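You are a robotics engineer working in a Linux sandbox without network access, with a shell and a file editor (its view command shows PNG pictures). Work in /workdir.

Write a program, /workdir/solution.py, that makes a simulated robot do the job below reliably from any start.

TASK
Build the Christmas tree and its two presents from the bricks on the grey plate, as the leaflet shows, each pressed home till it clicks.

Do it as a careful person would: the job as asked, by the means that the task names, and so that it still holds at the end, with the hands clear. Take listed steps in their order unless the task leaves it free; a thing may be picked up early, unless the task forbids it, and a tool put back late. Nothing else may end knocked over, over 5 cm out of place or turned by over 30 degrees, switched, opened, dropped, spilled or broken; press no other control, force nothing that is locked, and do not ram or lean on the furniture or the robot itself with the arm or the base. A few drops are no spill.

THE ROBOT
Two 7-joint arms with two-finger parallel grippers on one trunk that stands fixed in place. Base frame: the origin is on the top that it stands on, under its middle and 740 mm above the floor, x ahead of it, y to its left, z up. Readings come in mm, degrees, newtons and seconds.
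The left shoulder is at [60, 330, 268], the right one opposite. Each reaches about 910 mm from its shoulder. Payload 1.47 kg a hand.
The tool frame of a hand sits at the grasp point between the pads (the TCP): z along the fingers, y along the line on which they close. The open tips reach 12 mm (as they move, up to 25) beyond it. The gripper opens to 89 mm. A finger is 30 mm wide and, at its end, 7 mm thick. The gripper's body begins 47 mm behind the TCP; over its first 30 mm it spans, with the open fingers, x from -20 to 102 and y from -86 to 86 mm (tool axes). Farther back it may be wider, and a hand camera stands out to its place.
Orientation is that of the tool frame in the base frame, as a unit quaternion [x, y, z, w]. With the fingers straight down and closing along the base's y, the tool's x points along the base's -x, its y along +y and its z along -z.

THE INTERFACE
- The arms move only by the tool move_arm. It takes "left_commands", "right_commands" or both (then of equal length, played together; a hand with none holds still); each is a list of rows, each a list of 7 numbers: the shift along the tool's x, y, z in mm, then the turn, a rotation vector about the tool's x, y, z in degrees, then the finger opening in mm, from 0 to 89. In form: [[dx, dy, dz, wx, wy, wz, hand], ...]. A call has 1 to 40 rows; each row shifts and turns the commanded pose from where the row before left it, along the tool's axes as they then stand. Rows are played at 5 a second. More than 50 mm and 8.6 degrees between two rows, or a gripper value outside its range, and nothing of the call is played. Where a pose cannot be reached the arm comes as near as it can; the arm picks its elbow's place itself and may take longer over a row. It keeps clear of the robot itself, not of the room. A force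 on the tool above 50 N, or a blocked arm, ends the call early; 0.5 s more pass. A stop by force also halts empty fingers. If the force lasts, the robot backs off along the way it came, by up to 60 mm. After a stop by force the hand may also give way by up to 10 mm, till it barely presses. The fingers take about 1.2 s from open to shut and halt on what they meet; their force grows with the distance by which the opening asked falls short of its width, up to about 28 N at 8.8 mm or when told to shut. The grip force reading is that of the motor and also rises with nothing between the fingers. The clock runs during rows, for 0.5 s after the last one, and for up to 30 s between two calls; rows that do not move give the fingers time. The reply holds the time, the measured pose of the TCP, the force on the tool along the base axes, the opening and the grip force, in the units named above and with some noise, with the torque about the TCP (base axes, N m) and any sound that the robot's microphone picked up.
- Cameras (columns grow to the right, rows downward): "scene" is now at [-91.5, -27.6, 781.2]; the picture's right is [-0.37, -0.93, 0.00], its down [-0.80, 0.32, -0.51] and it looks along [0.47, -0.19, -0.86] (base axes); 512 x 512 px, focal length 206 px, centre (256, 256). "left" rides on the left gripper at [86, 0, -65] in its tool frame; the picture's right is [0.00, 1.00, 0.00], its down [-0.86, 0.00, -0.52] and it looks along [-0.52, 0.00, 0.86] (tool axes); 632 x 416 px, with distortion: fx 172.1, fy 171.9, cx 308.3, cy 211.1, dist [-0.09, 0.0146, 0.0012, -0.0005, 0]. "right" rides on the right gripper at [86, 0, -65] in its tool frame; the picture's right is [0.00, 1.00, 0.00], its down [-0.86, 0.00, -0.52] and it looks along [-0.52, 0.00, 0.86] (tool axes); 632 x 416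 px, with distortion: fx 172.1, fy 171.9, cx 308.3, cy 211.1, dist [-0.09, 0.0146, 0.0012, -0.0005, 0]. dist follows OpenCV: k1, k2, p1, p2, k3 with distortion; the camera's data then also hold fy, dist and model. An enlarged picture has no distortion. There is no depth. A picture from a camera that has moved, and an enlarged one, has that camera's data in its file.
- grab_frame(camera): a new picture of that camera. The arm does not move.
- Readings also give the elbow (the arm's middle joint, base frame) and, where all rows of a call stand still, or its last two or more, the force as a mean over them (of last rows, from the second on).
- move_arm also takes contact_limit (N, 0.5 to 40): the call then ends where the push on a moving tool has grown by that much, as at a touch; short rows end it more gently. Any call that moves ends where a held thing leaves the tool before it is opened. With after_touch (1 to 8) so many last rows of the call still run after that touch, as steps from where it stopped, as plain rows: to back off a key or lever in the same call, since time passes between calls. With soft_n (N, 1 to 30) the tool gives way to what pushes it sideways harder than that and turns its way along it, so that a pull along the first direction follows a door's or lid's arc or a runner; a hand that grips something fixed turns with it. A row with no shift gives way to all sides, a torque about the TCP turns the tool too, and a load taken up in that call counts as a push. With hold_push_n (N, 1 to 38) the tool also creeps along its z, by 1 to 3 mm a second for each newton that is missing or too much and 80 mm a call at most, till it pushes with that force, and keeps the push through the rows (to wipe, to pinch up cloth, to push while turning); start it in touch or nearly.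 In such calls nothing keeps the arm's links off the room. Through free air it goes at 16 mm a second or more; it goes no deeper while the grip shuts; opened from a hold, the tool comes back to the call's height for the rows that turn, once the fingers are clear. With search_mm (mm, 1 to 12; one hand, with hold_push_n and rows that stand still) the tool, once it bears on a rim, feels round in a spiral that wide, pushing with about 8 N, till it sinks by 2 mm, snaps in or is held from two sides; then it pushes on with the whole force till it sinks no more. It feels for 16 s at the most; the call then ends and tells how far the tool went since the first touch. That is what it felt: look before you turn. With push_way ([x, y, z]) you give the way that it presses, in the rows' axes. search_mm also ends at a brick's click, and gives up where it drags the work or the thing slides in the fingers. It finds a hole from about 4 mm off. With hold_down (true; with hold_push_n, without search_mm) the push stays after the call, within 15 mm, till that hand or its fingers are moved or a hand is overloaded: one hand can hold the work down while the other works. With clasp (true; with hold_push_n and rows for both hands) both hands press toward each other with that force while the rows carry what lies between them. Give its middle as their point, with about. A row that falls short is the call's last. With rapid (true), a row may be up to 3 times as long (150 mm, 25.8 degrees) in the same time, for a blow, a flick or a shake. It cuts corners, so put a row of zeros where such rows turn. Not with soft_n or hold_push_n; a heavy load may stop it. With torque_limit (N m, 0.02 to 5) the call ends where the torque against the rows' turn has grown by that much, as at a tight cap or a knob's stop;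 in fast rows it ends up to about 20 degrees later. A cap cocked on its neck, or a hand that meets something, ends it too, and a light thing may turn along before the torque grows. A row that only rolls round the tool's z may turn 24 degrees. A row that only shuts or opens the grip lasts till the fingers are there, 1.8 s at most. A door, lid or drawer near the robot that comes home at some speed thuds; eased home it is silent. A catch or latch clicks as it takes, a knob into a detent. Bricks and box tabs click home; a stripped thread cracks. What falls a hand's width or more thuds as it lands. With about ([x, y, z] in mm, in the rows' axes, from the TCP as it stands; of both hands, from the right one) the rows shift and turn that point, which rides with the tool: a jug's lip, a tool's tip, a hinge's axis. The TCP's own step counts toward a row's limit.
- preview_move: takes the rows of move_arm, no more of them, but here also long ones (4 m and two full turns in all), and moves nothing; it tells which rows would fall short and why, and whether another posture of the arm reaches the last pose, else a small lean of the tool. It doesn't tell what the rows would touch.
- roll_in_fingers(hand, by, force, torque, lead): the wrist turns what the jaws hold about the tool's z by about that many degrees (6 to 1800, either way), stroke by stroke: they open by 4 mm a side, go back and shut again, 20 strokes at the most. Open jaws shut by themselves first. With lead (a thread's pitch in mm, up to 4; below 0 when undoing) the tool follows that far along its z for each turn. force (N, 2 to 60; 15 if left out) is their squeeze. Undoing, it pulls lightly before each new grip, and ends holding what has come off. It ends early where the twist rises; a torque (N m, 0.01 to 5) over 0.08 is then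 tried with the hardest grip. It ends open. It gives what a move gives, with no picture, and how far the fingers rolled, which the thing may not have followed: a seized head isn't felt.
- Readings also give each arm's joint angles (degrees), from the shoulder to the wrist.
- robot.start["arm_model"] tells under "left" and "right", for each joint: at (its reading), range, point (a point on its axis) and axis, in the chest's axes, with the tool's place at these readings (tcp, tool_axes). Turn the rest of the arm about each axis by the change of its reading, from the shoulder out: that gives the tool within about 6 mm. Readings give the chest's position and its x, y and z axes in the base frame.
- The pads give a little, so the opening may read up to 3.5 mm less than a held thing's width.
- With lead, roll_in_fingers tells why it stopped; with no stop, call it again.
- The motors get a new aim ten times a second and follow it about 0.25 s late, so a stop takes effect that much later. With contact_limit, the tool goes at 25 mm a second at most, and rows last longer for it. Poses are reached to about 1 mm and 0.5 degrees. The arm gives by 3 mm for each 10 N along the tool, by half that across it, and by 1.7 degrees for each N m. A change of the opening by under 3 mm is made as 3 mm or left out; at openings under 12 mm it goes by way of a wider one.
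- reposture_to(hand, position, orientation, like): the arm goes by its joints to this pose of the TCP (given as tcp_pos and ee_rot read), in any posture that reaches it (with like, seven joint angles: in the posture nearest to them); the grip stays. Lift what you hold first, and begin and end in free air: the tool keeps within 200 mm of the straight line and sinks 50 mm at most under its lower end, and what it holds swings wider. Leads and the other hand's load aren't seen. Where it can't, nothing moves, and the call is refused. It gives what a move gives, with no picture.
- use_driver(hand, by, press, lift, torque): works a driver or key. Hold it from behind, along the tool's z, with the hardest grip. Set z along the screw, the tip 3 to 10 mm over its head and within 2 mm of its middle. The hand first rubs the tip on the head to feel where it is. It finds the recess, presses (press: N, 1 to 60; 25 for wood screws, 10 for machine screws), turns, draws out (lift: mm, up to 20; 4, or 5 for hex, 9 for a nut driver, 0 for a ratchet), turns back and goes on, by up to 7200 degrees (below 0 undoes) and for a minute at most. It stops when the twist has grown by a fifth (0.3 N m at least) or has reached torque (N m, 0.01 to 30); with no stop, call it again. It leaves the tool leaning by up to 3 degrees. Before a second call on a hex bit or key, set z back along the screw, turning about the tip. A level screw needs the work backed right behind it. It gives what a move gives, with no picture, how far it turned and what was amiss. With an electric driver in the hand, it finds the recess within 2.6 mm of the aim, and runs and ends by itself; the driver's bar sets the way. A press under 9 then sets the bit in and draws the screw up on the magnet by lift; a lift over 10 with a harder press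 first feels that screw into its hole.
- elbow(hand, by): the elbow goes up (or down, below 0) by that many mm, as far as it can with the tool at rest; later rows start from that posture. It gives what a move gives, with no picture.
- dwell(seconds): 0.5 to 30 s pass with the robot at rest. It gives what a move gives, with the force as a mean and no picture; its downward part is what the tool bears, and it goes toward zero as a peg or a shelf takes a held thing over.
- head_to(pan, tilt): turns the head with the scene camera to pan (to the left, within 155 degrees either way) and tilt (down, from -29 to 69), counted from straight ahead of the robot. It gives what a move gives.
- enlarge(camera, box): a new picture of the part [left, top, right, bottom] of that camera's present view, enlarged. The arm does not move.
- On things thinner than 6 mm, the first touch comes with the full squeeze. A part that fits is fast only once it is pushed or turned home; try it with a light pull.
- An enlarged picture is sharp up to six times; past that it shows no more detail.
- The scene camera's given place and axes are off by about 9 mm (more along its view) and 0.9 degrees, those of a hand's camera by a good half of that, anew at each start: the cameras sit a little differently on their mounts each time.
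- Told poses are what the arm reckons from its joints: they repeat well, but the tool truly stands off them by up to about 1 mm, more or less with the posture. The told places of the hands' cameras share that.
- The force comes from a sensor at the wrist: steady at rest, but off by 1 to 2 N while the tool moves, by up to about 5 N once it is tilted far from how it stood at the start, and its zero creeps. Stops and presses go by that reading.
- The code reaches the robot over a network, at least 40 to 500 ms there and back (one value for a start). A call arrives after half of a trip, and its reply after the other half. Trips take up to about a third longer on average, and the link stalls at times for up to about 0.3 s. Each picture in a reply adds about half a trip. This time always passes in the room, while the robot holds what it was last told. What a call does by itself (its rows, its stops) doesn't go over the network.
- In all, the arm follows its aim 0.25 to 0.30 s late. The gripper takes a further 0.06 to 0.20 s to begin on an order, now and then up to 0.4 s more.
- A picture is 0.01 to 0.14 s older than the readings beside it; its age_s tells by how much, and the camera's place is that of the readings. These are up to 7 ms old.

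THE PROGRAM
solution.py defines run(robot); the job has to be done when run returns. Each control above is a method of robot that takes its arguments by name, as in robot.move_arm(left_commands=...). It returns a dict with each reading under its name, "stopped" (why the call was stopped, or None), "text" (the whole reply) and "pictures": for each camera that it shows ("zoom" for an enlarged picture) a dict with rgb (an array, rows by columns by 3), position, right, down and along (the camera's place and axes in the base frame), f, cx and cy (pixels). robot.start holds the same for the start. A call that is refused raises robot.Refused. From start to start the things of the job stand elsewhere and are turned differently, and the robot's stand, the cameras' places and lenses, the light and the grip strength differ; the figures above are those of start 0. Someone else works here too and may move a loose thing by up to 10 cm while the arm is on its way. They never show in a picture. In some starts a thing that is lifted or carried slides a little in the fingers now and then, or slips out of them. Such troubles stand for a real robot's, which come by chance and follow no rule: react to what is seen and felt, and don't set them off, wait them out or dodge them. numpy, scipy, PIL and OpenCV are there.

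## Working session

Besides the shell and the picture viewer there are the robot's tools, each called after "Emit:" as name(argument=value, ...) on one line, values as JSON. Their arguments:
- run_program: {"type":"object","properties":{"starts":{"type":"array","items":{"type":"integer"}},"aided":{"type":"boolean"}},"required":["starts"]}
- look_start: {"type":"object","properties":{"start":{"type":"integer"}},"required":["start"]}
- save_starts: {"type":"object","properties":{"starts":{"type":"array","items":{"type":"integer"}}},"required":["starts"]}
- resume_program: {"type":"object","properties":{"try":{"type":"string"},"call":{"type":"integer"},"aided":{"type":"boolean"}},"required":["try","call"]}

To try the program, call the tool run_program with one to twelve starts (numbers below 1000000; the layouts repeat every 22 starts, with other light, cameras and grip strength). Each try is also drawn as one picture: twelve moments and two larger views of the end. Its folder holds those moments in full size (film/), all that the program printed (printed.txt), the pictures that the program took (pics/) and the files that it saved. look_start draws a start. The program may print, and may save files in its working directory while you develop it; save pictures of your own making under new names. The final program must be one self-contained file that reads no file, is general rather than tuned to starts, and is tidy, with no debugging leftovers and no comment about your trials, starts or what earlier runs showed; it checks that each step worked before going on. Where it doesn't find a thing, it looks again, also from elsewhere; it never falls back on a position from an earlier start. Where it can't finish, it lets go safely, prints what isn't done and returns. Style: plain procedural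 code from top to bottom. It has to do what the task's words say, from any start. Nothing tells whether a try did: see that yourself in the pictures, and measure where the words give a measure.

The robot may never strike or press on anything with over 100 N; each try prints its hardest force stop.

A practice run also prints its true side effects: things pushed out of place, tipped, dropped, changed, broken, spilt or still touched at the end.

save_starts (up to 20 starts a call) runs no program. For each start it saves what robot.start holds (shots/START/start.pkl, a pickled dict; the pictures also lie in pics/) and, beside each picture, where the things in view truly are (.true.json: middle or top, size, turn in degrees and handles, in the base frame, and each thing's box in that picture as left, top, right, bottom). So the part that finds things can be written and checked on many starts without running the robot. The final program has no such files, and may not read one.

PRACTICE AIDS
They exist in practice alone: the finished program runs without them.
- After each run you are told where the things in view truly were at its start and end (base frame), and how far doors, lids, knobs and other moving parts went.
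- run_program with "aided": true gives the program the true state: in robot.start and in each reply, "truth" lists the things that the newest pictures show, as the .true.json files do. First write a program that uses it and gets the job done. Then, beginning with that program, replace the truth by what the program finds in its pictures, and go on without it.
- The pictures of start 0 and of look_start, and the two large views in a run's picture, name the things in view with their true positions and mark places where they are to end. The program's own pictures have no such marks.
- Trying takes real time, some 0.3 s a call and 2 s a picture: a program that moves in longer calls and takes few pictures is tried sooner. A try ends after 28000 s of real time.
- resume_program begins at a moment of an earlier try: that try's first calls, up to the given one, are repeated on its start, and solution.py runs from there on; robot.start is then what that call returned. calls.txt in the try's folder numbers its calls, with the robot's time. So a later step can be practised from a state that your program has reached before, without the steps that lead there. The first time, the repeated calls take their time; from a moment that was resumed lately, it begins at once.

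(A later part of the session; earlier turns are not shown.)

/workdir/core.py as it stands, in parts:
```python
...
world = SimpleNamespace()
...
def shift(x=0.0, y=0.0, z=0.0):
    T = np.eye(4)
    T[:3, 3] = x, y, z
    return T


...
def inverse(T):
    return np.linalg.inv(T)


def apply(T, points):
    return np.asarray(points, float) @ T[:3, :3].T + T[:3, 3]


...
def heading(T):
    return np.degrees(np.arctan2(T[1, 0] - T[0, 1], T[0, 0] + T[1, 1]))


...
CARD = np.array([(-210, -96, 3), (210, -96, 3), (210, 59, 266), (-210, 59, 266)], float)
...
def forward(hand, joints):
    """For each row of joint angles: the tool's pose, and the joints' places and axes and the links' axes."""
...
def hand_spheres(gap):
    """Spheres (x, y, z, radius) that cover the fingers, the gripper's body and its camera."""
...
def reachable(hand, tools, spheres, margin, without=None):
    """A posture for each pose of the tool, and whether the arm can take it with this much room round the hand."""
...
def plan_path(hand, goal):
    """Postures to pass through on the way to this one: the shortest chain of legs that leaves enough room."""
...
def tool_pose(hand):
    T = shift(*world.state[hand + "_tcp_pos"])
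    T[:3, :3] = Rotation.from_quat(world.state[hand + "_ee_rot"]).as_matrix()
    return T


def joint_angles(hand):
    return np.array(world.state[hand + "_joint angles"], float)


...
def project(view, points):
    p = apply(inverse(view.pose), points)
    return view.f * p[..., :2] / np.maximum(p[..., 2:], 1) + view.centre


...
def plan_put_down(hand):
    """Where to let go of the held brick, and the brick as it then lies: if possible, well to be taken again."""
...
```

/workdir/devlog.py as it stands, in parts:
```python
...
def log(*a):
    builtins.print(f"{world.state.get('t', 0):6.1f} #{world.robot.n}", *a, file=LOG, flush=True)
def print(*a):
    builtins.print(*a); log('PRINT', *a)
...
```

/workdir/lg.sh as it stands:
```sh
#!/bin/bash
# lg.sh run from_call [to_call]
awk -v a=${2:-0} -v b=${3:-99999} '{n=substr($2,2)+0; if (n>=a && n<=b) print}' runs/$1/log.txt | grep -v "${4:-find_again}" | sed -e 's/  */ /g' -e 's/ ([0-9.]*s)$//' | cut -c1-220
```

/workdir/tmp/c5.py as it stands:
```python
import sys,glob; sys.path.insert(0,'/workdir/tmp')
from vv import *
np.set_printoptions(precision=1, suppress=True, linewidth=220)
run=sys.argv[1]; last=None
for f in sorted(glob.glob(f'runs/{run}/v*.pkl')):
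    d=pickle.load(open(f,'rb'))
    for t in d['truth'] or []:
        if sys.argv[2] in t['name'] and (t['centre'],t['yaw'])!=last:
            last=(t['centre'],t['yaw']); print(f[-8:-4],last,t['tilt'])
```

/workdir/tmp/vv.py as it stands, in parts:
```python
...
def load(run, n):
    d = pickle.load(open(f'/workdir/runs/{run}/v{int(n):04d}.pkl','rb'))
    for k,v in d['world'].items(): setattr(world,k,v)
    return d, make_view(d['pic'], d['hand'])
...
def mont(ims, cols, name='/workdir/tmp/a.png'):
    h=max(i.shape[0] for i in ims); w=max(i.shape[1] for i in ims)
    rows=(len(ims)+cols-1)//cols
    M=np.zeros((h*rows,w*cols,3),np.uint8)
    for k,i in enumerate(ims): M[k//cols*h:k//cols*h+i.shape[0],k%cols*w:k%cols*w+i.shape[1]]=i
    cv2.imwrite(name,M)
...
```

Emit:
run_program(starts=[2,3,7,10], aided=true)

```text
start 2: the program ran to its end; ended at 1161 s after 605 calls; force stops 0; side effects: none; picture: runs/031_start2/film.png
truly, at the start (base frame, mm): grey base plate middle [601.0, 309.0, 15.0], turned 24.0 degrees; red two-by-four brick middle [768.0, 218.0, 22.0], turned -5.0 degrees; green two-by-six brick middle [214.0, 168.0, 22.0], turned 113.0 degrees; orange two-by-two brick middle [667.0, 134.0, 22.0], turned -4.0 degrees; green two-by-two sloped brick middle [722.0, 270.0, 22.0], turned 174.0 degrees; green two-by-two sloped brick middle [735.0, 133.0, 22.0], turned 2.0 degrees; green two-by-four brick middle [379.0, 353.0, 21.0], turned 124.0 degrees; green two-by-two sloped brick middle [385.0, 198.0, 22.0], turned 177.0 degrees; green two-by-two sloped brick middle [387.0, 131.0, 22.0], turned 2.0 degrees; green two-by-two brick middle [881.0, 265.0, 12.0], turned -74.0 degrees; yellow round brick middle [882.0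, 101.0, 12.0], turned -52.0 degrees; blue two-by-two brick middle [238.0, 373.0, 12.0], turned -148.0 degrees; red two-by-two brick middle [590.0, 194.0, 22.0], turned 81.0 degrees; brick tree leaflet middle [593.0, -122.0, 133.0], turned 173.0 degrees; brick board middle [520.0, 205.0, 5.0], turned -180.0 degrees
truly, at the end (base frame, mm): grey base plate middle [603.0, 308.0, 15.0], turned 25.0 degrees; red two-by-four brick middle [597.0, 323.0, 28.0], turned 25.0 degrees; green two-by-six brick middle [597.0, 323.0, 47.0], turned -155.0 degrees; orange two-by-two brick middle [597.0, 323.0, 67.0], turned -65.0 degrees; green two-by-two sloped brick middle [568.0, 310.0, 67.0], turned -155.0 degrees; green two-by-two sloped brick middle [626.0, 336.0, 67.0], turned 25.0 degrees; green two-by-four brick middle [597.0, 323.0, 86.0], turned -155.0 degrees; green two-by-two sloped brick middle [582.0, 316.0, 105.0], turned -155.0 degrees; green two-by-two sloped brick middle [611.0, 330.0, 105.0], turned 25.0 degrees; green two-by-two brick middle [1030.0, 270.0, 12.0], turned 8.0 degrees; yellow round brick middle [882.0, 101.0, 12.0], turned -52.0 degrees; blue two-by-two brick middle [238.0, 373.0, 12.0], turned -148.0 degrees; red two-by-two brick middle [590.0, 194.0, 22.0], turned 81.0 degrees
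Trouble with the red 2x4 brick: tossed.
Trouble with the red 2x4 brick: the fingers did not close on the brick.
Trouble with the orange 2x2 brick: tossed.
Trouble with the green slope brick: tossed.
Trouble with the green slope brick: tossed.
Trouble with the green slope brick: tossed.
Trouble with the green slope brick: tossed.
Trouble with the green 2x2 brick: tossed.
Trouble with the green 2x2 brick: no hand can take it.
Trouble with the green 2x2 brick: no hand can take it.
Trouble with the green 2x2 brick: no hand can take it.
Trouble with the green 2x2 brick: no hand can take it.
Not built in: the green 2x2 brick.
Not built in: the yellow round brick.
Not built in: the red 2x2 brick.
Not built in: the blue 2x2 brick.

start 3: the program ran to its end; ended at 823 s after 550 calls; force stops 0; side effects: none; picture: runs/031_start3/film.png
truly, at the start (base frame, mm): grey base plate middle [511.0, 85.0, 15.0], turned 92.0 degrees; red two-by-four brick middle [463.0, -293.0, 12.0], turned -160.0 degrees; green two-by-six brick middle [570.0, 255.0, 22.0], turned 93.0 degrees; orange two-by-two brick middle [508.0, -160.0, 22.0], turned 25.0 degrees; green two-by-two sloped brick middle [522.0, -34.0, 22.0], turned 70.0 degrees; green two-by-two sloped brick middle [447.0, -135.0, 22.0], turned -85.0 degrees; green two-by-four brick middle [664.0, 236.0, 19.0], turned -163.0 degrees; green two-by-two sloped brick middle [498.0, 218.0, 22.0], turned 90.0 degrees; green two-by-two sloped brick middle [432.0, 213.0, 22.0], turned -86.0 degrees; green two-by-two brick middle [457.0, -227.0, 22.0], turned -163.0 degrees; yellow round brick middle [533.0, -296.0, 12.0], turned -55.0 degrees; blue two-by-two brick middle [523.0, 385.0, 22.0], turned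 52.0 degrees; red two-by-two brick middle [594.0, -103.0, 22.0], turned 42.0 degrees; brick board middle [511.0, 83.0, 5.0], turned 92.0 degrees; brick tree leaflet middle [199.0, -5.0, 133.0], turned 80.0 degrees
truly, at the end (base frame, mm): grey base plate middle [506.0, 82.0, 15.0], turned 97.0 degrees; red two-by-four brick middle [490.0, 80.0, 28.0], turned -83.0 degrees; green two-by-six brick middle [490.0, 80.0, 47.0], turned 97.0 degrees; orange two-by-two brick middle [490.0, 80.0, 67.0], turned 97.0 degrees; green two-by-two sloped brick middle [486.0, 112.0, 67.0], turned 97.0 degrees; green two-by-two sloped brick middle [492.0, 64.0, 105.0], turned -83.0 degrees; green two-by-four brick middle [490.0, 80.0, 86.0], turned 97.0 degrees; green two-by-two sloped brick middle [494.0, 48.0, 67.0], turned -83.0 degrees; green two-by-two sloped brick middle [488.0, 96.0, 105.0], turned 97.0 degrees; green two-by-two brick middle [490.0, 80.0, 124.0], turned 97.0 degrees; yellow round brick middle [490.0, 80.0, 143.0], turned 7.0 degrees; blue two-by-two brick middle [543.0, 38.0, 28.0], turned -83.0 degrees; red two-by-two brick middle [531.0, 133.0, 28.0], turned -173.0 degrees
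Trouble with the orange 2x2 brick: tossed.
Trouble with the green 2x2 brick: tossed.
Trouble with the green 2x2 brick: it found no way there; nothing moved.
Trouble with backing off: it found no way there; nothing moved.
Trouble with the red 2x2 brick: tossed.
Trouble with the blue 2x2 brick: tossed.

start 7: the program ran to its end; ended at 1347 s after 715 calls; force stops 0; side effects: none; picture: runs/031_start7/film.png
truly, at the start (base frame, mm): grey base plate middle [482.0, -206.0, 15.0], turned 0.0 degrees; red two-by-four brick middle [217.0, -332.0, 22.0], turned -178.0 degrees; green two-by-six brick middle [649.0, -271.0, 22.0], turned 1.0 degrees; orange two-by-two brick middle [333.0, -134.0, 22.0], turned 176.0 degrees; green two-by-two sloped brick middle [369.0, -223.0, 22.0], turned 152.0 degrees; green two-by-two sloped brick middle [265.0, -133.0, 22.0], turned -178.0 degrees; green two-by-four brick middle [750.0, -346.0, 22.0], turned 164.0 degrees; green two-by-two sloped brick middle [615.0, -198.0, 22.0], turned -3.0 degrees; green two-by-two sloped brick middle [613.0, -131.0, 22.0], turned -178.0 degrees; green two-by-two brick middle [171.0, -207.0, 22.0], turned 87.0 degrees; yellow round brick middle [121.0, -161.0, 12.0], turned 178.0 degrees; blue two-by-two brick middle [669.0, -339.0, 22.0], turned -64.0 degrees; red two-by-two brick middle [306.0, -267.0, 22.0], turned 93.0 degrees; brick tree leaflet middle [379.0, 119.0, 133.0], turned -8.0 degrees; brick board middle [480.0, -205.0, 5.0], turned 0.0 degrees
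truly, at the end (base frame, mm): grey base plate middle [483.0, -205.0, 15.0], turned -1.0 degrees; red two-by-four brick middle [482.0, -221.0, 28.0], turned 179.0 degrees; green two-by-six brick middle [482.0, -221.0, 47.0], turned 179.0 degrees; orange two-by-two brick middle [483.0, -221.0, 67.0], turned 179.0 degrees; green two-by-two sloped brick middle [451.0, -221.0, 67.0], turned 179.0 degrees; green two-by-two sloped brick middle [499.0, -222.0, 105.0], turned -1.0 degrees; green two-by-four brick middle [483.0, -221.0, 86.0], turned 179.0 degrees; green two-by-two sloped brick middle [467.0, -221.0, 105.0], turned 179.0 degrees; green two-by-two sloped brick middle [514.0, -222.0, 67.0], turned -1.0 degrees; green two-by-two brick middle [483.0, -221.0, 124.0], turned 89.0 degrees; yellow round brick middle [483.0, -221.0, 143.0], turned 179.0 degrees; blue two-by-two brick middle [531.0, -174.0, 28.0], turned -1.0 degrees; red two-by-two brick middle [435.0, -172.0, 28.0], turned -1.0 degrees
Trouble with the red 2x4 brick: tossed.
Trouble with the green 2x6 brick: tossed.
Trouble with the green 2x6 brick: the fingers did not close on the brick.
Trouble with the green slope brick: tossed.
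Trouble with the green slope brick: the arm did not arrive: stopped (right hand): the held thing left the tool; the commanded pose is now the measured one.
Trouble with the green 2x4 brick: the arm did not arrive: stopped (right hand): the held thing left the tool; the commanded pose is now the measured one.
Trouble with the green slope brick: tossed.
Trouble with the green slope brick: tossed.
Trouble with the green slope brick: it found no way there; nothing moved.
Trouble with the red 2x2 brick: tossed.

start 10: the program ran to its end; ended at 1348 s after 753 calls; force stops 0; side effects: none; picture: runs/031_start10/film.png
truly, at the start (base frame, mm): grey base plate middle [482.0, -206.0, 15.0], turned 0.0 degrees; red two-by-four brick middle [193.0, -275.0, 22.0], turned 86.0 degrees; green two-by-six brick middle [652.0, -301.0, 22.0], turned -175.0 degrees; orange two-by-two brick middle [330.0, -34.0, 12.0], turned 45.0 degrees; green two-by-two sloped brick middle [363.0, -202.0, 22.0], turned -126.0 degrees; green two-by-two sloped brick middle [268.0, -145.0, 22.0], turned 97.0 degrees; green two-by-four brick middle [699.0, -202.0, 22.0], turned -2.0 degrees; green two-by-two sloped brick middle [615.0, -198.0, 22.0], turned -3.0 degrees; green two-by-two sloped brick middle [613.0, -131.0, 22.0], turned -178.0 degrees; green two-by-two brick middle [140.0, -130.0, 19.0], turned 123.0 degrees; yellow round brick middle [116.0, -188.0, 12.0], turned -117.0 degrees; blue two-by-two brick middle [780.0, -177.0, 22.0], turned -72.0 degrees; red two-by-two brick middle [356.0, -268.0, 22.0], turned 54.0 degrees; brick tree leaflet middle [504.0, 112.0, 133.0], turned 2.0 degrees; brick board middle [480.0, -205.0, 5.0], turned 0.0 degrees
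truly, at the end (base frame, mm): grey base plate middle [482.0, -205.0, 15.0], turned 0.0 degrees; red two-by-four brick middle [482.0, -221.0, 28.0], turned 180.0 degrees; green two-by-six brick middle [482.0, -221.0, 47.0], turned 180.0 degrees; orange two-by-two brick middle [482.0, -221.0, 67.0], turned 0.0 degrees; green two-by-two sloped brick middle [499.0, -221.0, 105.0], turned 0.0 degrees; green two-by-two sloped brick middle [467.0, -221.0, 105.0], turned 180.0 degrees; green two-by-four brick middle [483.0, -221.0, 86.0], turned 0.0 degrees; green two-by-two sloped brick middle [450.0, -221.0, 67.0], turned 180.0 degrees; green two-by-two sloped brick middle [514.0, -221.0, 67.0], turned 0.0 degrees; green two-by-two brick middle [483.0, -221.0, 124.0], turned 90.0 degrees; yellow round brick middle [483.0, -221.0, 144.0], turned 90.0 degrees; blue two-by-two brick middle [531.0, -173.0, 28.0], turned -90.0 degrees; red two-by-two brick middle [435.0, -173.0, 28.0], turned -90.0 degrees
Trouble with the red 2x4 brick: tossed.
Trouble with the green slope brick: tossed.
Trouble with the green slope brick: tossed.
Trouble with the green 2x4 brick: the arm did not arrive: stopped (right hand): the held thing left the tool; the commanded pose is now the measured one.
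Trouble with the green slope brick: tossed.
Trouble with the yellow round brick: tossed.
Trouble with the blue 2x2 brick: tossed.
```

```bash
cd /workdir; for r in 031_start3 031_start7; do n=$(grep "no way there" runs/$r/log.txt | head -1 | awk '{print substr($2,2)}'); ./lg.sh $r $((n-12)) $((n+40)) 'find_again\|identify'; echo; grep -n -B3 -A3 -i "refused\|no way" runs/$r/calls.txt | cut -c1-250; done
```

```text
 437.2 #308 survey 4 missing {}
 437.2 #308 plan_pick lim 1 left green 2x2 [572.8 281.5 25.1 155.2 90.2] grip [-12.6 0. 16.88 69.39 -69.39 -69.21] gap 47 cost 1.0 q [ 4. 18. 0. 116. 0. 46. 69.]
 450.9 #311 plan_pick lim 1 left green 2x2 [571.1 283. 25.7 155.3 90.1] grip [-12.6 -0. 16.88 69.38 -69.38 -69.22] gap 47 cost 1.0 q [ 4. 18. 0. 116. 0. 46. 69.]
 458.9 #316 look_at_held [-12.62 0.03 16.26 69.09 -69.26 -69.72] 0.89 gap 31.6
 458.9 #316 plan_put_down [531.3 212.5 19.2 60. 36. ] [528.7 214. 10. 60. 0. ]
 458.9 #317 PRINT Trouble with the green 2x2 brick: it found no way there; nothing moved.
 458.9 #317 plan_put_down [553.2 213.2 19.2 60. 36. ] [550.6 214.7 10. 60. 0. ]
 458.9 #318 PRINT Trouble with backing off: it found no way there; nothing moved.
 458.9 #318 plan_put_down [598.4 194.2 19.2 90. 36. ] [595.4 194.2 10. 90. 0. ]
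 465.6 #321 look_at_held [-12.79 0.02 16.55 69.13 -69.1 -69.74] 0.91 gap 31.6
 473.2 #325 put_down [595.4 194.2 10. 90. 0. ]
 479.2 #331 search_build [504.3 82. 11. 97. 0.2] 0.80
 479.2 #337 survey 4 missing {}
 479.2 #337 plan_pick lim 1 left green 2x2 [596.1 192.9 11.6 0. 0.3] grip [ 0. 0. 32.65 0. -0. -0. ] gap 47 cost 0.0 q [ 14. 24. -0. 106. -0. 50. 15.]
 491.2 #340 plan_pick lim 1 left green 2x2 [595.6 193.7 10.2 -0.1 0.6] grip [-0. 0. 32.65 0. -0. -0. ] gap 47 cost 0.0 q [ 14. 24. 0. 106. 0. 50. 14.]
 497.6 #345 look_at_held [ 0.52 -0.15 32.67 -0.1 0.29 0.46] 0.88 gap 31.6
 500.7 #348 search_build [504.6 82.5 10.2 96.9 0.1] 0.85
 500.7 #348 locate_build [504.6 82.5 10.2 96.9 0.1] 0.85
 500.7 #349 search_build [504.1 82.6 9.8 97. 0.1] 0.73
 500.7 #349 sight off [-0.02 -0.16 21.13 -0.06 0.4 0.02] m [0.73, 0.73] grip [ 0.47 -0.09 32.61 -0.15 -0.04 0.52] plate [504.1 82.6 9.8 97. 0.1]
 503.9 #351 search_build [504.2 82.6 9.8 96.9 0.1] 0.73
 503.9 #351 sight off [-0.19 0.1 6.75 -0.04 -0.1 0.03] m [0.73, 0.72] grip [ 0.72 -0.09 32.47 -0.19 0.06 0.59] plate [504.2 82.6 9.8 96.9 0.1]
 507.9 #353 touch_down True [ -0.01 0.09 3.65 -0.1 -0.05 -90.09]
 510.3 #355 move_arm {'hold_push_n': 14.399999999999999} stopped: None heard: click {} [[-1.3, 1.2, 15.0]]
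 513.6 #356 press 24 click True grip force 28.7
 513.6 #357 sight off [ 0.24 0.18 0.39 0.4 -0.33 -0.02] m [0.84, 0.79] grip [ 1.08 -0.09 32.32 -0.2 0.5 0.41] plate [504.1 82.7 9.8 97. 0.4]
 513.6 #357 press_held True

1008.7 #508 plan_pick lim 1 right green slope [ 205.1 -231.6 15.3 126.3 19.1] grip [ 14.97 0.75 37. -68.88 0. -166.3 ] gap 64 cost 39.0 q [-13. -20. 0. 163. 26. 71. -4.]
1041.7 #511 plan_pick lim 3 right green slope [ 197.1 -234.7 25.1 34.6 139.9] grip [ -3.19 0. 33.04 0. -94.87 -0. ] gap 39 cost 22.2 q [ 32. 8. 0. 136. 1. 81. -1.]
1049.7 #514 plan_pick lim 3 right green slope [ 196.2 -235.9 24.7 32.7 139.4] grip [ -3.27 -0. 33.04 -0. -94.41 -0. ] gap 39 cost 22.2 q [ 33. 8. 0. 137. 1. 80. 0.]
1070.0 #519 look_at_held [ -3.36 0.13 33.28 -0.62 -94.18 -0.71] 0.92 gap 31.5
1070.0 #519 plan_put_down [ 349. -185.2 19.2 -60. 36. ] [ 347.5 -182.6 10. -60. 0. ]
1070.0 #520 PRINT Trouble with the green slope brick: it found no way there; nothing moved.
1070.0 #520 plan_put_down [ 347.5 -179.6 19.2 90. 36. ] [ 347.5 -182.6 10. 90. 0. ]
1074.9 #522 look_at_held [ -2.89 0.15 33.07 -0.77 -93.26 -0.96] 0.93 gap 31.5
1081.4 #526 put_down [ 347.5 -182.6 10. 90. 0. ]
1089.6 #532 search_build [ 482.6 -206.1 10.7 -180. 0.2] 0.74
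1089.6 #538 survey 5 missing {}
1089.6 #538 plan_pick lim 1 right green slope [ 347.7 -181.5 10.7 89.8 0.3] grip [-3. 0. 32.65 -0. -0. 0. ] gap 47 cost 1.0 q [ 28. -16. 0. 156. 0. 39. -62.]
1103.0 #541 plan_pick lim 1 right green slope [ 347. -179.7 10.4 90.4 1.3] grip [-3. 0. 32.65 -0. 0. 0. ] gap 47 cost 1.0 q [ 29. -16. -0. 156. -2. 40. -60.]
1108.1 #546 look_at_held [-3.5 0.15 33.38 0.05 1.21 -0.67] 0.74 gap 31.5
1111.9 #549 search_build [ 481.9 -205.9 9.9 -180. 0.3] 0.76
1111.9 #549 locate_build [ 481.9 -205.9 9.9 -180. 0.3] 0.76
1111.9 #550 sight off [ 1.07 0.06 36.74 -0.06 0.04 0.27] m [0.86, 0.77] grip [-3.02 0.12 32.98 0.08 0.87 -0.86] plate [ 482. -206.1 9.5 179.9 0.3]
1113.9 #552 sight off [ 2.52 -0.41 35.36 -0.04 0.23 -0.19] m [0.85, 0.78] grip [-3.02 0.1 32.93 0.09 0.72 -0.94] plate [ 481.5 -205.7 10.2 180. 0.4]
1115.8 #554 sight off [ 1.2 -0.03 7.23 0.02 0.46 -0.28] m [0.85, 0.83] grip [-3.07 0.13 32.92 0.1 0.42 -0.86] plate [ 481.6 -205.7 10.1 180. 0.4]
1118.8 #556 touch_down True [-0.19 -0.1 4.42 -0.09 0.46 -0.28]
1123.1 #559 move_arm {'hold_push_n': 20.4} stopped: None heard: click {} [[5.4, 0.8, 9.7]]
1126.1 #560 press 24 click True grip force 27.4
```

```bash
cd /workdir; cat > tmp/e5.py <<'E'
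import sys,glob,time; sys.path.insert(0,'/workdir/tmp')
from vv import *
import core
np.set_printoptions(precision=1, suppress=True, linewidth=220)
for run,n,poses in (('031_start3',316,3),('031_start7',519,2)):
    d,view=load(run,n); world.state=d['world']['state']
    hand=d['hand']; look_=None
    print('start',joint_angles(hand),tool_pose(hand)[:3,3])
    for k in range(poses):
        pose,brick=plan_put_down(hand); world.used_places.append(brick.pose)
        j,f=reachable(hand,shift(z=45)@pose@inverse(world.held[hand].grip),hand_spheres(32),0)
        path=plan_path(hand,j[0])
        print(pose[:3,3],heading(pose)); print(path)
        way=forward(hand,np.linspace(joint_angles(hand),path[0],7))[0]
        print(np.c_[way[:,:3,3],way[:,:3,2]*10].T)
E
python3 tmp/e5.py; sed -n 314,322p runs/031_start3/calls.txt | cut -c1-300
```

```text
start [  4.9  19.5  -1.1 116.5   0.6  43.9  68.8] [575.9 294.9  86.9]
[553.2 213.2  19.2] 59.99999999999999
[[ -13.7   11.8   23.2  139.   145.4   25.2 -164.4]]
[[576.2 567.6 568.7 573.3 574.8 567.3 547.8]
 [295.1 242.7 207.1 190.7 190.9 201.8 216.3]
 [ 87.5  86.3  94.1 102.4 104.8  98.5  84.3]
 [  0.    0.3   1.4   3.    4.6   6.1   7. ]
 [ -0.   -2.9  -5.1  -6.2  -6.2  -5.4  -4.1]
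 [-10.   -9.6  -8.5  -7.3  -6.3  -5.8  -5.9]]
[595.4 197.2  19.2] 180.0
[[ 33.5  48.6  -1.8  79.1 -42.2  88.6 137.4]]
[[576.2 574.4 573.6 575.3 580.1 587.4 595.4]
 [295.1 271.  252.8 238.4 225.  209.9 190.9]
 [ 87.5  75.4  66.8  62.9  64.3  71.5  84.3]
 [  0.   -0.8  -1.4  -1.5  -1.3  -0.8   0. ]
 [ -0.    1.1   2.5   4.    5.6   7.    8.1]
 [-10.   -9.9  -9.6  -9.   -8.2  -7.1  -5.9]]
[528.7 210.9  19.2] 0.0
[[  -9.    23.8    2.   121.7   62.1   64.2 -141.2]]
[[576.2 554.1 536.2 523.8 518.2 519.8 528.7]
 [295.1 288.6 276.8 261.5 244.9 229.4 217.3]
 [ 87.5  73.4  64.6  61.5  64.   71.8  84.3]
 [  0.   -0.8  -1.3  -1.5  -1.4  -0.8   0. ]
 [ -0.   -1.3  -2.8  -4.3  -5.7  -7.   -8.1]
 [-10.   -9.9  -9.5  -8.9  -8.1  -7.   -5.9]]
start [ 31.2   4.9   1.5 139.3   1.   80.8   0.1] [ 242.5 -207.8   94.7]
[ 349.  -185.2   19.2] -59.999999999999986
[[ 62.8   8.2  -0.5 139.9 -47.3  78.2 152.8]
 [ 62.8  13.1  -1.  139.6 -48.4  74.8 156.1]]
[[ 242.6  251.7  265.9  283.5  302.4  320.6  335.8]
 [-207.5 -217.5 -221.8 -219.  -208.3 -189.4 -162.3]
 [  94.8   92.5   92.7   95.3  100.   106.4  114.3]
 [  -6.1   -4.8   -3.3   -1.5    0.4    2.3    4.3]
 [  -3.7   -5.2   -6.5   -7.4   -7.8   -7.8   -7.4]
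 [  -7.1   -7.    -6.8   -6.6   -6.2   -5.7   -5.2]]
[ 347.5 -179.6   19.2] 89.99999999999999
[[ -11.7    1.3    0.7  156.4   67.3   65.  -155.6]]
[[ 242.6  232.2  235.5  252.1  279.4  313.1  347.5]
 [-207.5 -195.7 -181.6 -171.1 -169.5 -180.5 -206. ]
 [  94.8   87.5   84.1   83.4   84.1   84.7   84.3]
 [  -6.1   -7.1   -7.2   -6.4   -4.8   -2.6    0. ]
 [  -3.7   -1.1    1.7    4.2    6.4    7.9    8.5]
 [  -7.1   -7.    -6.8   -6.4   -6.    -5.6   -5.2]]
314 457.5 s move_arm
315 458.9 s move_arm
316 459.1 s enlarge
317 464.1 s reposture_to
318 465.6 s reposture_to
319 465.8 s enlarge
320 468.2 s move_arm
321 470.7 s move_arm
322 472.1 s move_arm
```

```bash
cd /workdir; ./lg.sh 031_start7 0 999 'find_again\|identify\|sight\|search_build\|locate\|height_over\|press\|touch\|move_arm\|look_at\|TROUBLE\|survey' | sed -e 's/ grip .* gap/ gap/' | cut -c1-150
```

```text
 3.4 #3 find_board_and_leaflet [ 505.6 -204.5 0. 0.4 0. ] [396.4 121.1 0. -7.5 0. ]
 30.6 #17 calibrate right [-0.44 -0.58 16.33 0.29 -0.11 -0.02] [ 481.6 -205.2 10. 0.2 0.1]
 32.8 #31 plan_pick lim 1 right red 2x4 [ 219.8 -333.8 10.9 2.3 0.4] gap 47 cost 9.8 q [ 0. -16. -0. 156. -1. 70. -1.]
 53.3 #34 plan_pick lim 1 right red 2x4 [ 216.8 -331.4 9.8 2. 0.4] gap 47 cost 9.8 q [ 0. -16. -0. 156. -1. 70. -2.]
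 60.8 #39 plan_put_down [ 393.1 -293. 10. 0. 0. ] [ 393.1 -293. 10. 0. 0. ]
 69.3 #45 put_down [ 393.1 -293. 10. 0. 0. ]
 69.3 #45 plan_pick lim 1 right red 2x4 [ 393.1 -293. 10. 0. 0. ] gap 47 cost 0.0 q [ 6. -14. 0. 154. -0. 39. 6.]
 71.8 #48 plan_pick lim 1 right red 2x4 [ 393.9 -293.4 10.5 0. 0.1] gap 47 cost 0.0 q [ 6. -14. 0. 154. 0. 39. 6.]
 82.0 #55 TOSSED red 2x4 [ 634.8 -280.1 135.1]
 82.0 #55 PRINT Trouble with the red 2x4 brick: tossed.
 85.2 #69 plan_pick lim 1 right red 2x4 [ 598.1 -302.1 35.5 175.8 89.4] gap 79 cost 5.0 q [ 3. 10. 0. 133. 8. 20. -106.]
 115.7 #72 plan_pick lim 1 right red 2x4 [ 600. -285.9 28.6 12.9 33.7] gap 79 cost 4.0 q [-27. 10. 20. 147. -42. -11. -67.]
 130.8 #74 plan_pick lim 1 right red 2x4 [ 600.2 -286.3 28.1 12.5 33.5] gap 79 cost 4.0 q [-24. 9. 18. 147. -39. -10. -69.]
 166.8 #79 plan_put_down [ 392.7 -292.5 10. -60. 0. ] [ 392.7 -292.5 10. -60. 0. ]
 175.7 #85 put_down [ 392.7 -292.5 10. -60. 0. ]
 175.7 #85 plan_pick lim 1 right red 2x4 [ 392.7 -292.5 10. -60. 0. ] gap 47 cost 0.0 q [ 6. -14. 0. 154. -0. 39. 66.]
 179.5 #88 plan_pick lim 1 right red 2x4 [ 393.3 -292.7 10.3 -59.6 0.6] gap 47 cost 0.0 q [ 6. -14. 0. 155. 0. 39. 65.]
 200.9 #108 build_step DONE ('red', '2x4')
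 200.9 #108 plan_pick lim 1 right green 2x6 [ 648.8 -269.4 10.1 1.2 0.7] gap 47 cost 0.0 q [ 6. 31. -0. 96. -1. 54. 6.]
 204.2 #111 plan_pick lim 1 right green 2x6 [ 649.7 -270. 10.2 1.2 0.2] gap 47 cost 0.0 q [ 6. 31. 0. 96. 0. 53. 5.]
 214.3 #118 TOSSED green 2x6 [ 351.6 -248.4 144.3]
 214.3 #118 PRINT Trouble with the green 2x6 brick: tossed.
 217.3 #131 plan_pick lim 1 right green 2x6 [ 388.3 -202.2 61.2 171.4 69.3] gap 47 cost 0.0 q [ 21. -21. 0. 148. 2. 53. 28.]
 266.4 #134 plan_pick lim 2 right green 2x6 [ 388.3 -202.2 61.2 171.4 69.3] gap 39 cost 2.0 q [ 14. 1. 0. 124. 8. 74. 108.]
 299.9 #137 plan_pick lim 2 right green 2x6 [ 388.3 -202.2 61.2 171.4 69.3] gap 39 cost 2.0 q [ 14. 1. 0. 124. 8. 74. 108.]
 309.1 #140 PRINT Trouble with the green 2x6 brick: the fingers did not close on the brick.
 314.4 #155 plan_pick lim 1 right green 2x6 [ 365.2 -191.3 19.7 82.8 37.2] gap 39 cost 13.0 q [ 56. -18. -0. 164. -58. 49. 24.]
 362.8 #158 plan_pick lim 1 right green 2x6 [ 364.7 -190. 19.3 82.6 36.8] gap 39 cost 13.0 q [ 56. -17. -0. 164. -57. 49. 24.]
 414.9 #178 build_step DONE ('green', '2x6')
 414.9 #178 plan_pick lim 1 right orange 2x2 [ 331. -133.9 10.5 82.8 0.8] gap 47 cost 0.0 q [ 36. -13. -0. 154. -1. 40. 44.]
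 418.4 #181 plan_pick lim 1 right orange 2x2 [ 329.9 -133.8 10.4 80.7 0.2] gap 47 cost 0.0 q [ 36. -14. 0. 155. 0. 39. 45.]
 439.1 #201 build_step DONE ('orange', '2x2')
 439.1 #201 plan_pick lim 1 right green slope [ 376.8 -227.1 12.6 160.6 0.3] gap 47 cost 1.0 q [ 18. -15. 0. 155. 0. 40. 37.]
 442.2 #204 plan_pick lim 1 right green slope [ 376.3 -225.5 10.4 160.7 0. ] gap 47 cost 1.0 q [ 19. -15. 0. 155. 0. 39. 38.]
 464.5 #226 build_step DONE ('green', 'slope')
 464.5 #226 plan_pick lim 1 right green slope [ 615.5 -196.6 8.5 -3.1 2.7] gap 47 cost 1.0 q [ 15. 26. -0. 104. -3. 48. 19.]
 468.2 #229 plan_pick lim 1 right green slope [ 615.5 -197.4 9.9 -2.2 0.4] gap 47 cost 1.0 q [ 13. 27. 0. 102. 0. 51. 15.]
 479.3 #236 TOSSED green slope [ 667.1 -228.3 168. ]
 479.3 #236 PRINT Trouble with the green slope brick: tossed.
 485.1 #248 plan_pick lim 1 right green slope [ 612.4 -129.9 11.3 -177.1 0.8] gap 47 cost 1.0 q [ 20. 29. 0. 99. 1. 52. -164.]
 524.8 #251 plan_pick lim 1 right green slope [ 612.8 -130.7 10.1 -177.6 1.5] gap 47 cost 1.0 q [ 20. 28. -0. 100. -1. 50. -162.]
 531.4 #258 reposture_to {} stopped: stopped (right hand): the held thing left the tool; the commanded pose is now the measured one heard: None {} []
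 533.5 #258 PRINT Trouble with the green slope brick: the arm did not arrive: stopped (right hand): the held thing left the tool; the commanded pose i
 540.4 #270 plan_pick lim 1 right green slope [ 593.3 -154.4 10.8 140. 1.4] gap 47 cost 1.0 q [ 18. 25. 0. 105. 2. 50. -123.]
 586.5 #273 plan_pick lim 1 right green slope [ 593.2 -155.1 10.5 139.1 0.8] gap 47 cost 1.0 q [ 19. 25. -0. 105. -1. 50. -120.]
 611.0 #295 build_step DONE ('green', 'slope')
 611.0 #295 plan_pick lim 1 right green 2x4 [ 750.8 -343.2 11.7 164. 0.2] gap 47 cost 0.0 q [-1. 54. 0. 57. 0. 69. 15.]
 615.2 #298 plan_pick lim 1 right green 2x4 [ 750.6 -345. 10.4 164. 0.4] gap 47 cost 0.0 q [-1. 54. 0. 57. 0. 69. 14.]
 620.5 #304 reposture_to {} stopped: stopped (right hand): the held thing left the tool; the commanded pose is now the measured one heard: thud {} []
 622.5 #304 PRINT Trouble with the green 2x4 brick: the arm did not arrive: stopped (right hand): the held thing left the tool; the commanded pose is 
 626.9 #316 plan_pick lim 1 right green 2x4 [ 635.7 -273.9 27.4 -7.1 89.2] gap 79 cost 5.0 q [ 4. 28. -0. 101. -0. 51. 102.]
 685.2 #319 plan_pick lim 1 right green 2x4 [ 635.9 -274.4 25.9 -7.1 90.8] gap 79 cost 5.0 q [ 4. 28. -0. 101. -0. 50. 102.]
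 717.4 #324 plan_put_down [ 612.5 -271.9 19.2 0. 36. ] [ 612.5 -268.9 10. 0. 0. ]
 727.4 #331 put_down [ 612.5 -268.9 10. 0. 0. ]
 727.4 #331 plan_pick lim 1 right green 2x4 [ 612.5 -268.9 10. 0. 0. ] gap 47 cost 0.0 q [ 6. 24. -0. 106. -0. 49. 6.]
 732.9 #335 plan_pick lim 1 right green 2x4 [ 613.2 -268.5 10.3 0.3 0.1] gap 47 cost 0.0 q [ 6. 25. 0. 106. 0. 50. 6.]
 755.5 #356 build_step DONE ('green', '2x4')
 755.5 #356 plan_pick lim 1 right green slope [ 264.3 -134.2 9.3 -177.2 0.5] gap 47 cost 0.0 q [ 44. -26. 0. 165. 0. 41. 40.]
 760.0 #359 plan_pick lim 1 right green slope [ 264.7 -132.9 10.2 -177.1 0.1] gap 47 cost 0.0 q [ 44. -25. 0. 164. 0. 41. 41.]
 771.1 #367 TOSSED green slope [ 543. -242. 149.3]
 771.1 #367 PRINT Trouble with the green slope brick: tossed.
 774.1 #377 plan_pick lim 4 right green slope [ 640.3 -300.6 27.1 170.6 139.5] gap 47 cost 0.0 q [ 3. 28. 0. 101. 1. 51. 11.]
 805.2 #380 plan_pick lim 2 right green slope [ 707.7 -336. 26. -156.6 89.7] gap 39 cost 17.8 q [ -17. 23. 11. 123. 122. 27. -148.]
 811.5 #383 plan_pick lim 3 right green slope [ 706.1 -337.9 25.8 -157.1 89.4] gap 39 cost 1.0 q [ 0. 42. 0. 78. 1. 60. -24.]
 817.8 #385 plan_pick lim 3 right green slope [ 706. -338.2 26. -155.6 90.1] gap 39 cost 1.0 q [ 0. 41. -0. 79. -0. 60. -24.]
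 825.7 #390 plan_put_down [ 617.2 -232.9 25.7 -150. 90. ] [ 617.2 -232.9 25.7 -150. 90. ]
 834.5 #396 put_down [ 617.2 -232.9 25.7 -150. 90. ]
 834.5 #396 plan_pick lim 2 right green slope [ 617.2 -232.9 25.7 -150. 90. ] gap 39 cost 10.8 q [ 8. 11. 4. 135. 59. 9. 105.]
 840.6 #400 plan_pick lim 2 right green slope [ 618. -232.5 25.4 -150.5 90. ] gap 39 cost 10.8 q [ 8. 11. 4. 135. 59. 9. 106.]
 846.9 #405 plan_put_down [ 620.5 -197.8 25.7 30. 90. ] [ 620.5 -197.8 25.7 30. 90. ]
 859.7 #412 put_down [ 620.5 -197.8 25.7 30. 90. ]
 859.7 #412 plan_pick lim 1 right green slope [ 620.5 -197.8 25.7 30. 90. ] gap 47 cost 1.0 q [ 13. 26. 0. 104. 0. 50. 163.]
 865.8 #416 plan_pick lim 1 right green slope [ 620.2 -196.8 26. 30.4 90.1] gap 47 cost 1.0 q [ 13. 26. 0. 104. 0. 50. 162.]
 872.5 #421 plan_put_down [ 612.2 -205.6 19.2 90. 36. ] [ 612.2 -202.6 10. 90. 0. ]
 881.3 #427 put_down [ 612.2 -202.6 10. 90. 0. ]
 881.3 #427 plan_pick lim 1 right green slope [ 612.2 -202.6 10. 90. 0. ] gap 47 cost 0.0 q [ 13. 26. 0. 103. 0. 51. 103.]
 885.0 #431 plan_pick lim 1 right green slope [ 612.8 -202.3 10. 89. 0.5] gap 47 cost 0.0 q [ 13. 26. 0. 104. 0. 50. 104.]
 907.3 #451 build_step DONE ('green', 'slope')
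 907.3 #451 plan_pick lim 4 right green slope [ 639.4 -301.8 25.5 171.3 139.1] gap 47 cost 0.0 q [ 3. 28. 0. 101. 0. 51. 11.]
 913.8 #454 plan_pick lim 4 right green slope [ 639.7 -301.8 25.4 170.7 139.6] gap 47 cost 0.0 q [ 3. 28. 0. 101. 0. 51. 11.]
 922.2 #459 plan_put_down [ 596.5 -287.7 25.7 -150. 139.7] [ 596.5 -287.7 25.7 -150. 139.7]
 933.6 #465 put_down [ 596.5 -287.7 25.7 -150. 139.7]
 933.6 #465 plan_pick lim 3 right green slope [ 596.5 -287.7 25.7 -150. 139.7] gap 47 cost 19.2 q [ -4. 7. 1. 141. 109. 24. 45.]
 938.3 #468 plan_pick lim 3 right green slope [ 597.6 -287.6 25.4 -148.7 139.7] gap 59 cost 31.2 q [-11. 10. 2. 138. 90. 33. 48.]
 956.7 #471 plan_pick lim 3 right green slope [ 597.9 -287.2 25.4 -147.9 140. ] gap 59 cost 31.2 q [-10. 10. 2. 138. 91. 32. 48.]
 962.8 #476 plan_put_down [ 612.6 -249.6 19.2 -90. 36. ] [ 612.6 -246.6 10. -90. 0. ]
 974.2 #483 put_down [ 612.6 -246.6 10. -90. 0. ]
 974.2 #483 plan_pick lim 1 right green slope [ 612.6 -246.6 10. -90. 0. ] gap 47 cost 1.0 q [ 8. 25. 0. 105. 0. 50. 98.]
 978.4 #487 plan_pick lim 1 right green slope [ 612.9 -249.4 10.7 -91.1 1.3] gap 47 cost 1.0 q [ 7. 25. 0. 106. 2. 49. 97.]
 989.6 #495 TOSSED green slope [ 299.2 -187.3 114.3]
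 989.6 #495 PRINT Trouble with the green slope brick: tossed.
 994.3 #505 plan_pick lim 3 right green slope [ 197.8 -236.6 24.5 32.5 139.4] gap 39 cost 22.2 q [ 32. 8. 0. 136. 1. 80. 0.]
1008.7 #508 plan_pick lim 1 right green slope [ 205.1 -231.6 15.3 126.3 19.1] gap 64 cost 39.0 q [-13. -20. 0. 163. 26. 71. -4.]
1041.7 #511 plan_pick lim 3 right green slope [ 197.1 -234.7 25.1 34.6 139.9] gap 39 cost 22.2 q [ 32. 8. 0. 136. 1. 81. -1.]
1049.7 #514 plan_pick lim 3 right green slope [ 196.2 -235.9 24.7 32.7 139.4] gap 39 cost 22.2 q [ 33. 8. 0. 137. 1. 80. 0.]
1070.0 #519 plan_put_down [ 349. -185.2 19.2 -60. 36. ] [ 347.5 -182.6 10. -60. 0. ]
1070.0 #520 PRINT Trouble with the green slope brick: it found no way there; nothing moved.
1070.0 #520 plan_put_down [ 347.5 -179.6 19.2 90. 36. ] [ 347.5 -182.6 10. 90. 0. ]
1081.4 #526 put_down [ 347.5 -182.6 10. 90. 0. ]
1089.6 #538 plan_pick lim 1 right green slope [ 347.7 -181.5 10.7 89.8 0.3] gap 47 cost 1.0 q [ 28. -16. 0. 156. 0. 39. -62.]
1103.0 #541 plan_pick lim 1 right green slope [ 347. -179.7 10.4 90.4 1.3] gap 47 cost 1.0 q [ 29. -16. -0. 156. -2. 40. -60.]
1128.5 #564 build_step DONE ('green', 'slope')
1128.5 #564 plan_pick lim 1 right green 2x2 [ 171.4 -208.8 8.6 -2.8 0. ] gap 47 cost 9.8 q [ 24. -20. 0. 161. 14. 68. 18.]
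1137.0 #568 plan_pick lim 1 right green 2x2 [ 169.9 -206.4 9.4 -2.6 0.5] gap 47 cost 9.8 q [ 24. -20. 0. 160. 15. 68. 18.]
1160.8 #573 plan_put_down [ 348.5 -183.2 10. 30. 0. ] [ 348.5 -183.2 10. 30. 0. ]
1169.1 #579 put_down [ 348.5 -183.2 10. 30. 0. ]
1169.1 #579 plan_pick lim 1 right green 2x2 [ 348.5 -183.2 10. 30. 0. ] gap 47 cost 0.0 q [ 27. -16. 0. 156. -0. 40. -3.]
1171.8 #582 plan_pick lim 1 right green 2x2 [ 349.4 -182.9 10.1 30.6 0.3] gap 47 cost 0.0 q [ 27. -16. -0. 156. -0. 40. -3.]
1194.1 #602 build_step DONE ('green', '2x2')
1194.1 #602 plan_pick lim 1 right yellow round [ 118.3 -160.4 -0.6 88.7 1.1] gap 39 cost 12.8 q [ 78. -11. -0. 154. -5. 67. -8.]
1202.1 #606 plan_pick lim 1 right yellow round [ 120.5 -161.9 -0.5 89. 0.4] gap 47 cost 10.8 q [ 39. -22. 0. 164. 21. 64. 27.]
1208.0 #609 plan_pick lim 1 right yellow round [ 119.4 -160.6 -0.9 88.7 0.6] gap 47 cost 13.2 q [ 38. -22. 0. 164. 22. 63. 25.]
1216.6 #614 plan_put_down [ 348.5 -183.2 10. 120. 0. ] [ 348.5 -183.2 10. 120. 0. ]
1225.4 #620 put_down [ 348.5 -183.2 10. 120. 0. ]
1225.4 #620 plan_pick lim 1 right yellow round [ 348.5 -183.2 10. 120. 0. ] gap 47 cost 0.0 q [ 27. -16. 0. 156. -0. 40. -3.]
1228.0 #623 plan_pick lim 1 right yellow round [ 350.1 -182.9 10.2 120.7 0.2] gap 47 cost 0.0 q [ 27. -16. -0. 156. -0. 40. -3.]
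1250.4 #643 build_step DONE ('yellow', 'round')
1250.4 #643 plan_pick lim 1 right red 2x2 [ 307.6 -268.1 10.3 3.3 0.1] gap 47 cost 6.0 q [ 12. -18. 0. 156. 2. 54. 7.]
1255.5 #647 plan_pick lim 1 right red 2x2 [ 306.5 -266.5 9.8 3.5 0.2] gap 47 cost 6.0 q [ 12. -18. 0. 156. 2. 54. 7.]
1267.5 #655 TOSSED red 2x2 [ 713.2 -273.8 144.8]
1267.5 #655 PRINT Trouble with the red 2x2 brick: tossed.
1271.9 #664 plan_pick lim 1 right red 2x2 [ 700.9 -178.6 11.3 47.4 0.8] gap 47 cost 1.0 q [13. 44. 0. 74. 1. 62. 55.]
1281.2 #667 plan_pick lim 1 right red 2x2 [ 702.7 -180.7 10.7 47.1 0.8] gap 47 cost 1.0 q [13. 45. 0. 73. 1. 62. 55.]
1309.2 #688 build_step DONE ('red', '2x2')
1309.2 #688 plan_pick lim 1 right blue 2x2 [ 670.3 -337.2 10.8 28.3 0.5] gap 47 cost 1.0 q [ -1. 34. 0. 90. 0. 55. -29.]
1315.2 #692 plan_pick lim 1 right blue 2x2 [ 670.2 -339.5 10.6 28.1 0.2] gap 47 cost 1.0 q [ -1. 35. -0. 89. -0. 56. -29.]
1343.2 #713 build_step DONE ('blue', '2x2')
```

```bash
cd /workdir; cat > tmp/e6.py <<'E'
import sys,glob,time; sys.path.insert(0,'/workdir/tmp')
from vv import *
ims=[]
for run in sys.argv[1:]:
    L=open(f'runs/{run}/log.txt').read().splitlines()
    n=[int(l.split()[1][1:]) for l in L if 'find_again leaflet' in l][1]
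    d,view=load(run,n)
    px=project(view,apply(world.leaflet,CARD)).astype(np.float32)
    H=cv2.getPerspectiveTransform(px,np.float32([(0,440),(620,440),(620,0),(0,0)]))
    ims.append(cv2.warpPerspective(d['pic']['rgb'][...,::-1].copy(),H,(620,440),flags=cv2.INTER_CUBIC))
mont(ims,2)
E
python3 tmp/e6.py 031_start2 031_start3 030_start37 030_start40 025_start43 024_start13
```

```text
(no output)
```

View /workdir/tmp/a.png

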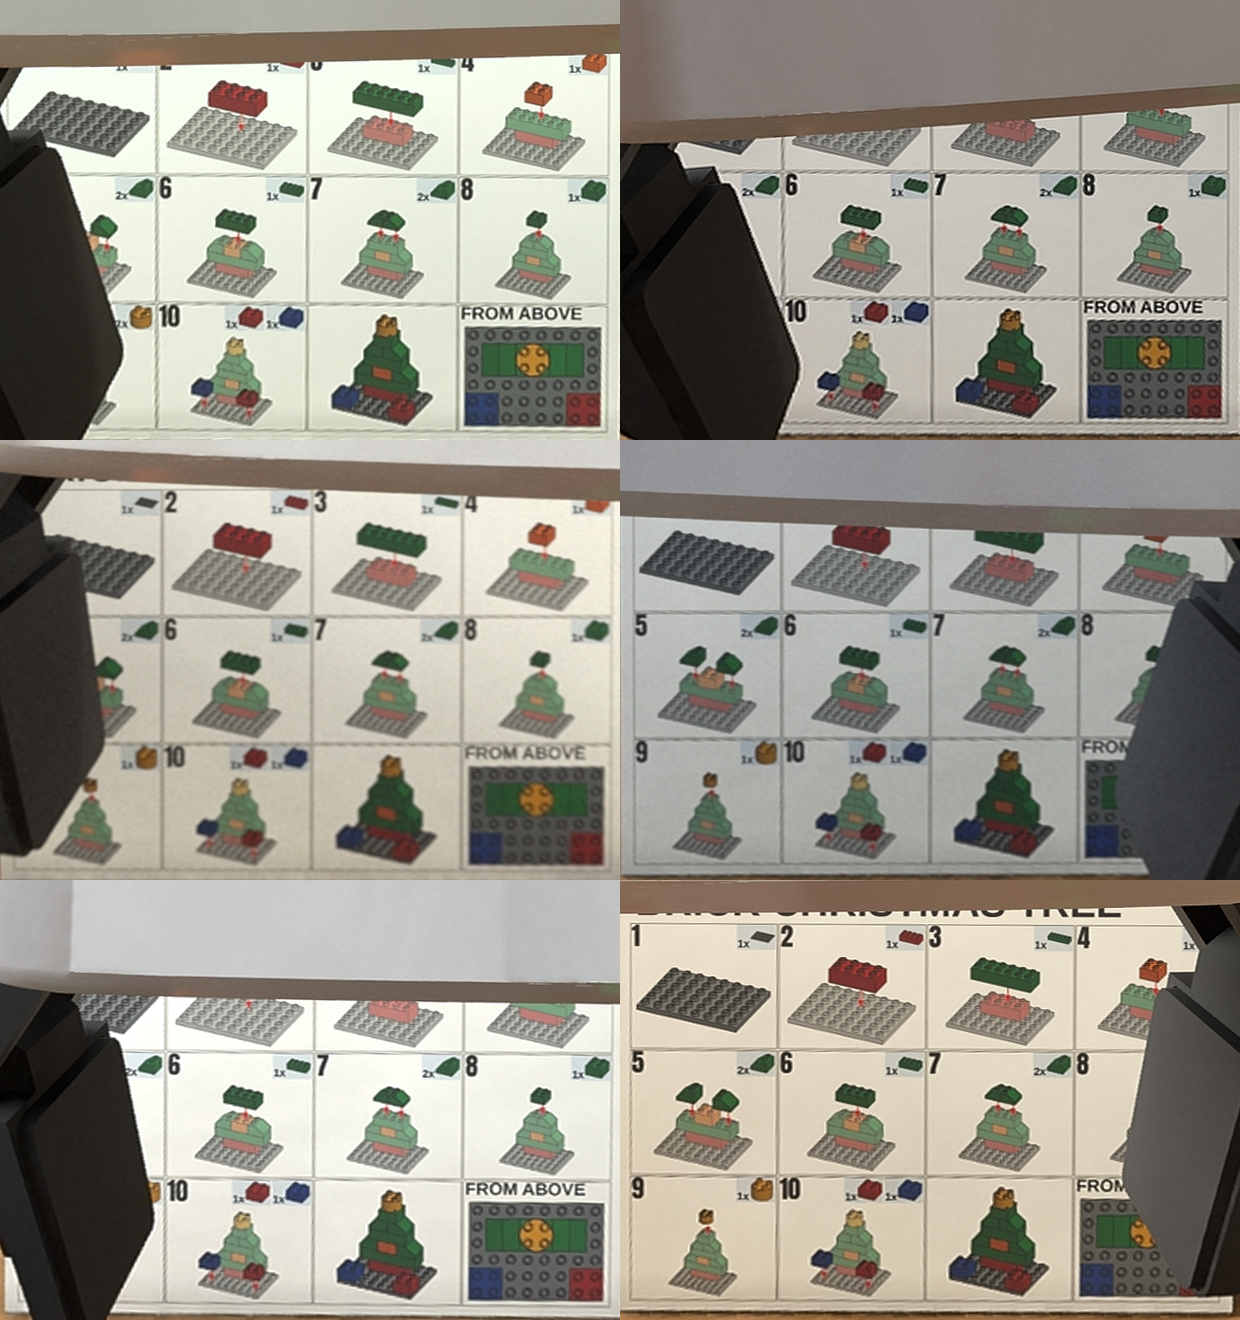

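```bash
cd /workdir; for r in 031_start2 031_start3 031_start7 031_start10 028_start16; do echo $r; python3 tmp/c5.py $r leaflet;  python3 tmp/c5.py $r "brick board"; done; cat runs/028_start16/printed.txt | head; ./lg.sh 028_start16 0 224 'find_again\|identify\|search_build\|look_at' | cut -c1-120 | head -40
```

```text
031_start2
0012 ([593.0, -122.0, 133.0], 173.0) 0
0007 ([520.0, 205.0, 5.0], -180.0) 0
0123 ([520.0, 205.0, 5.0], 180.0) 0
031_start3
0007 ([199.0, -5.0, 133.0], 80.0) 0
0141 ([193.0, -8.0, 133.0], 81.0) 0
0007 ([511.0, 83.0, 5.0], 92.0) 0
031_start7
0007 ([379.0, 119.0, 133.0], -8.0) 0
0007 ([480.0, -205.0, 5.0], 0.0) 0
031_start10
0007 ([504.0, 112.0, 133.0], 2.0) 0
0007 ([480.0, -205.0, 5.0], 0.0) 0
028_start16
0007 ([194.0, -17.0, 133.0], 99.0) 0
0214 ([183.0, -30.0, 133.0], 101.0) 0
0007 ([505.0, 80.0, 5.0], 90.0) 0
Trouble with toss: the fingers did not close on the brick.
Trouble with toss: it found no way there; nothing moved.
Trouble with finding the things: enough.
Nothing is built.
 3.6 #3 find_board_and_leaflet [518.9 80.7 0. 90.6 0. ] [203.3 -18.7 0. 99.4 0. ]
 33.1 #17 calibrate left [-1.98 0.41 -9.7 -0.55 -0.06 -0.15] [504.9 82.6 10. 89.9 0.2]
 35.6 #33 survey 12 missing {}
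 35.6 #33 survey 12 missing {}
 80.6 #44 TOSSED red 2x4 [501. 235.7 125.9]
 102.1 #57 move_arm {} stopped: None heard: thud {} [[0.1, -0.4, -0.4]]
 103.6 #57 TOSSED yellow round [481.6 44.3 147.4]
 126.3 #69 TOSSED red 2x2 [465.8 289.4 130.6]
 170.7 #93 TOSSED orange 2x2 [538.4 278.2 126.1]
 192.6 #106 TOSSED green slope [499.9 241.1 122.9]
 212.7 #119 TOSSED green slope [464.3 275.7 95. ]
 275.6 #144 TOSSED green slope [535.2 162.1 111.2]
 292.0 #153 move_arm {} stopped: stopped in row 1 (left hand): the held thing left the tool; the commanded pose is now t
 294.6 #153 PRINT Trouble with toss: the fingers did not close on the brick.
 376.6 #179 TOSSED green 2x6 [ 488.2 -159. 123.1]
 401.4 #192 TOSSED green 2x4 [571.8 16.3 120.4]
 422.2 #204 PRINT Trouble with toss: it found no way there; nothing moved.
 422.2 #204 plan_put_down [591.9 190.7 10. 60. 0. ] [591.9 190.7 10. 60. 0. ]
 431.9 #210 put_down [591.9 190.7 10. 60. 0. ]
 487.7 #224 TOSSING OVER
```

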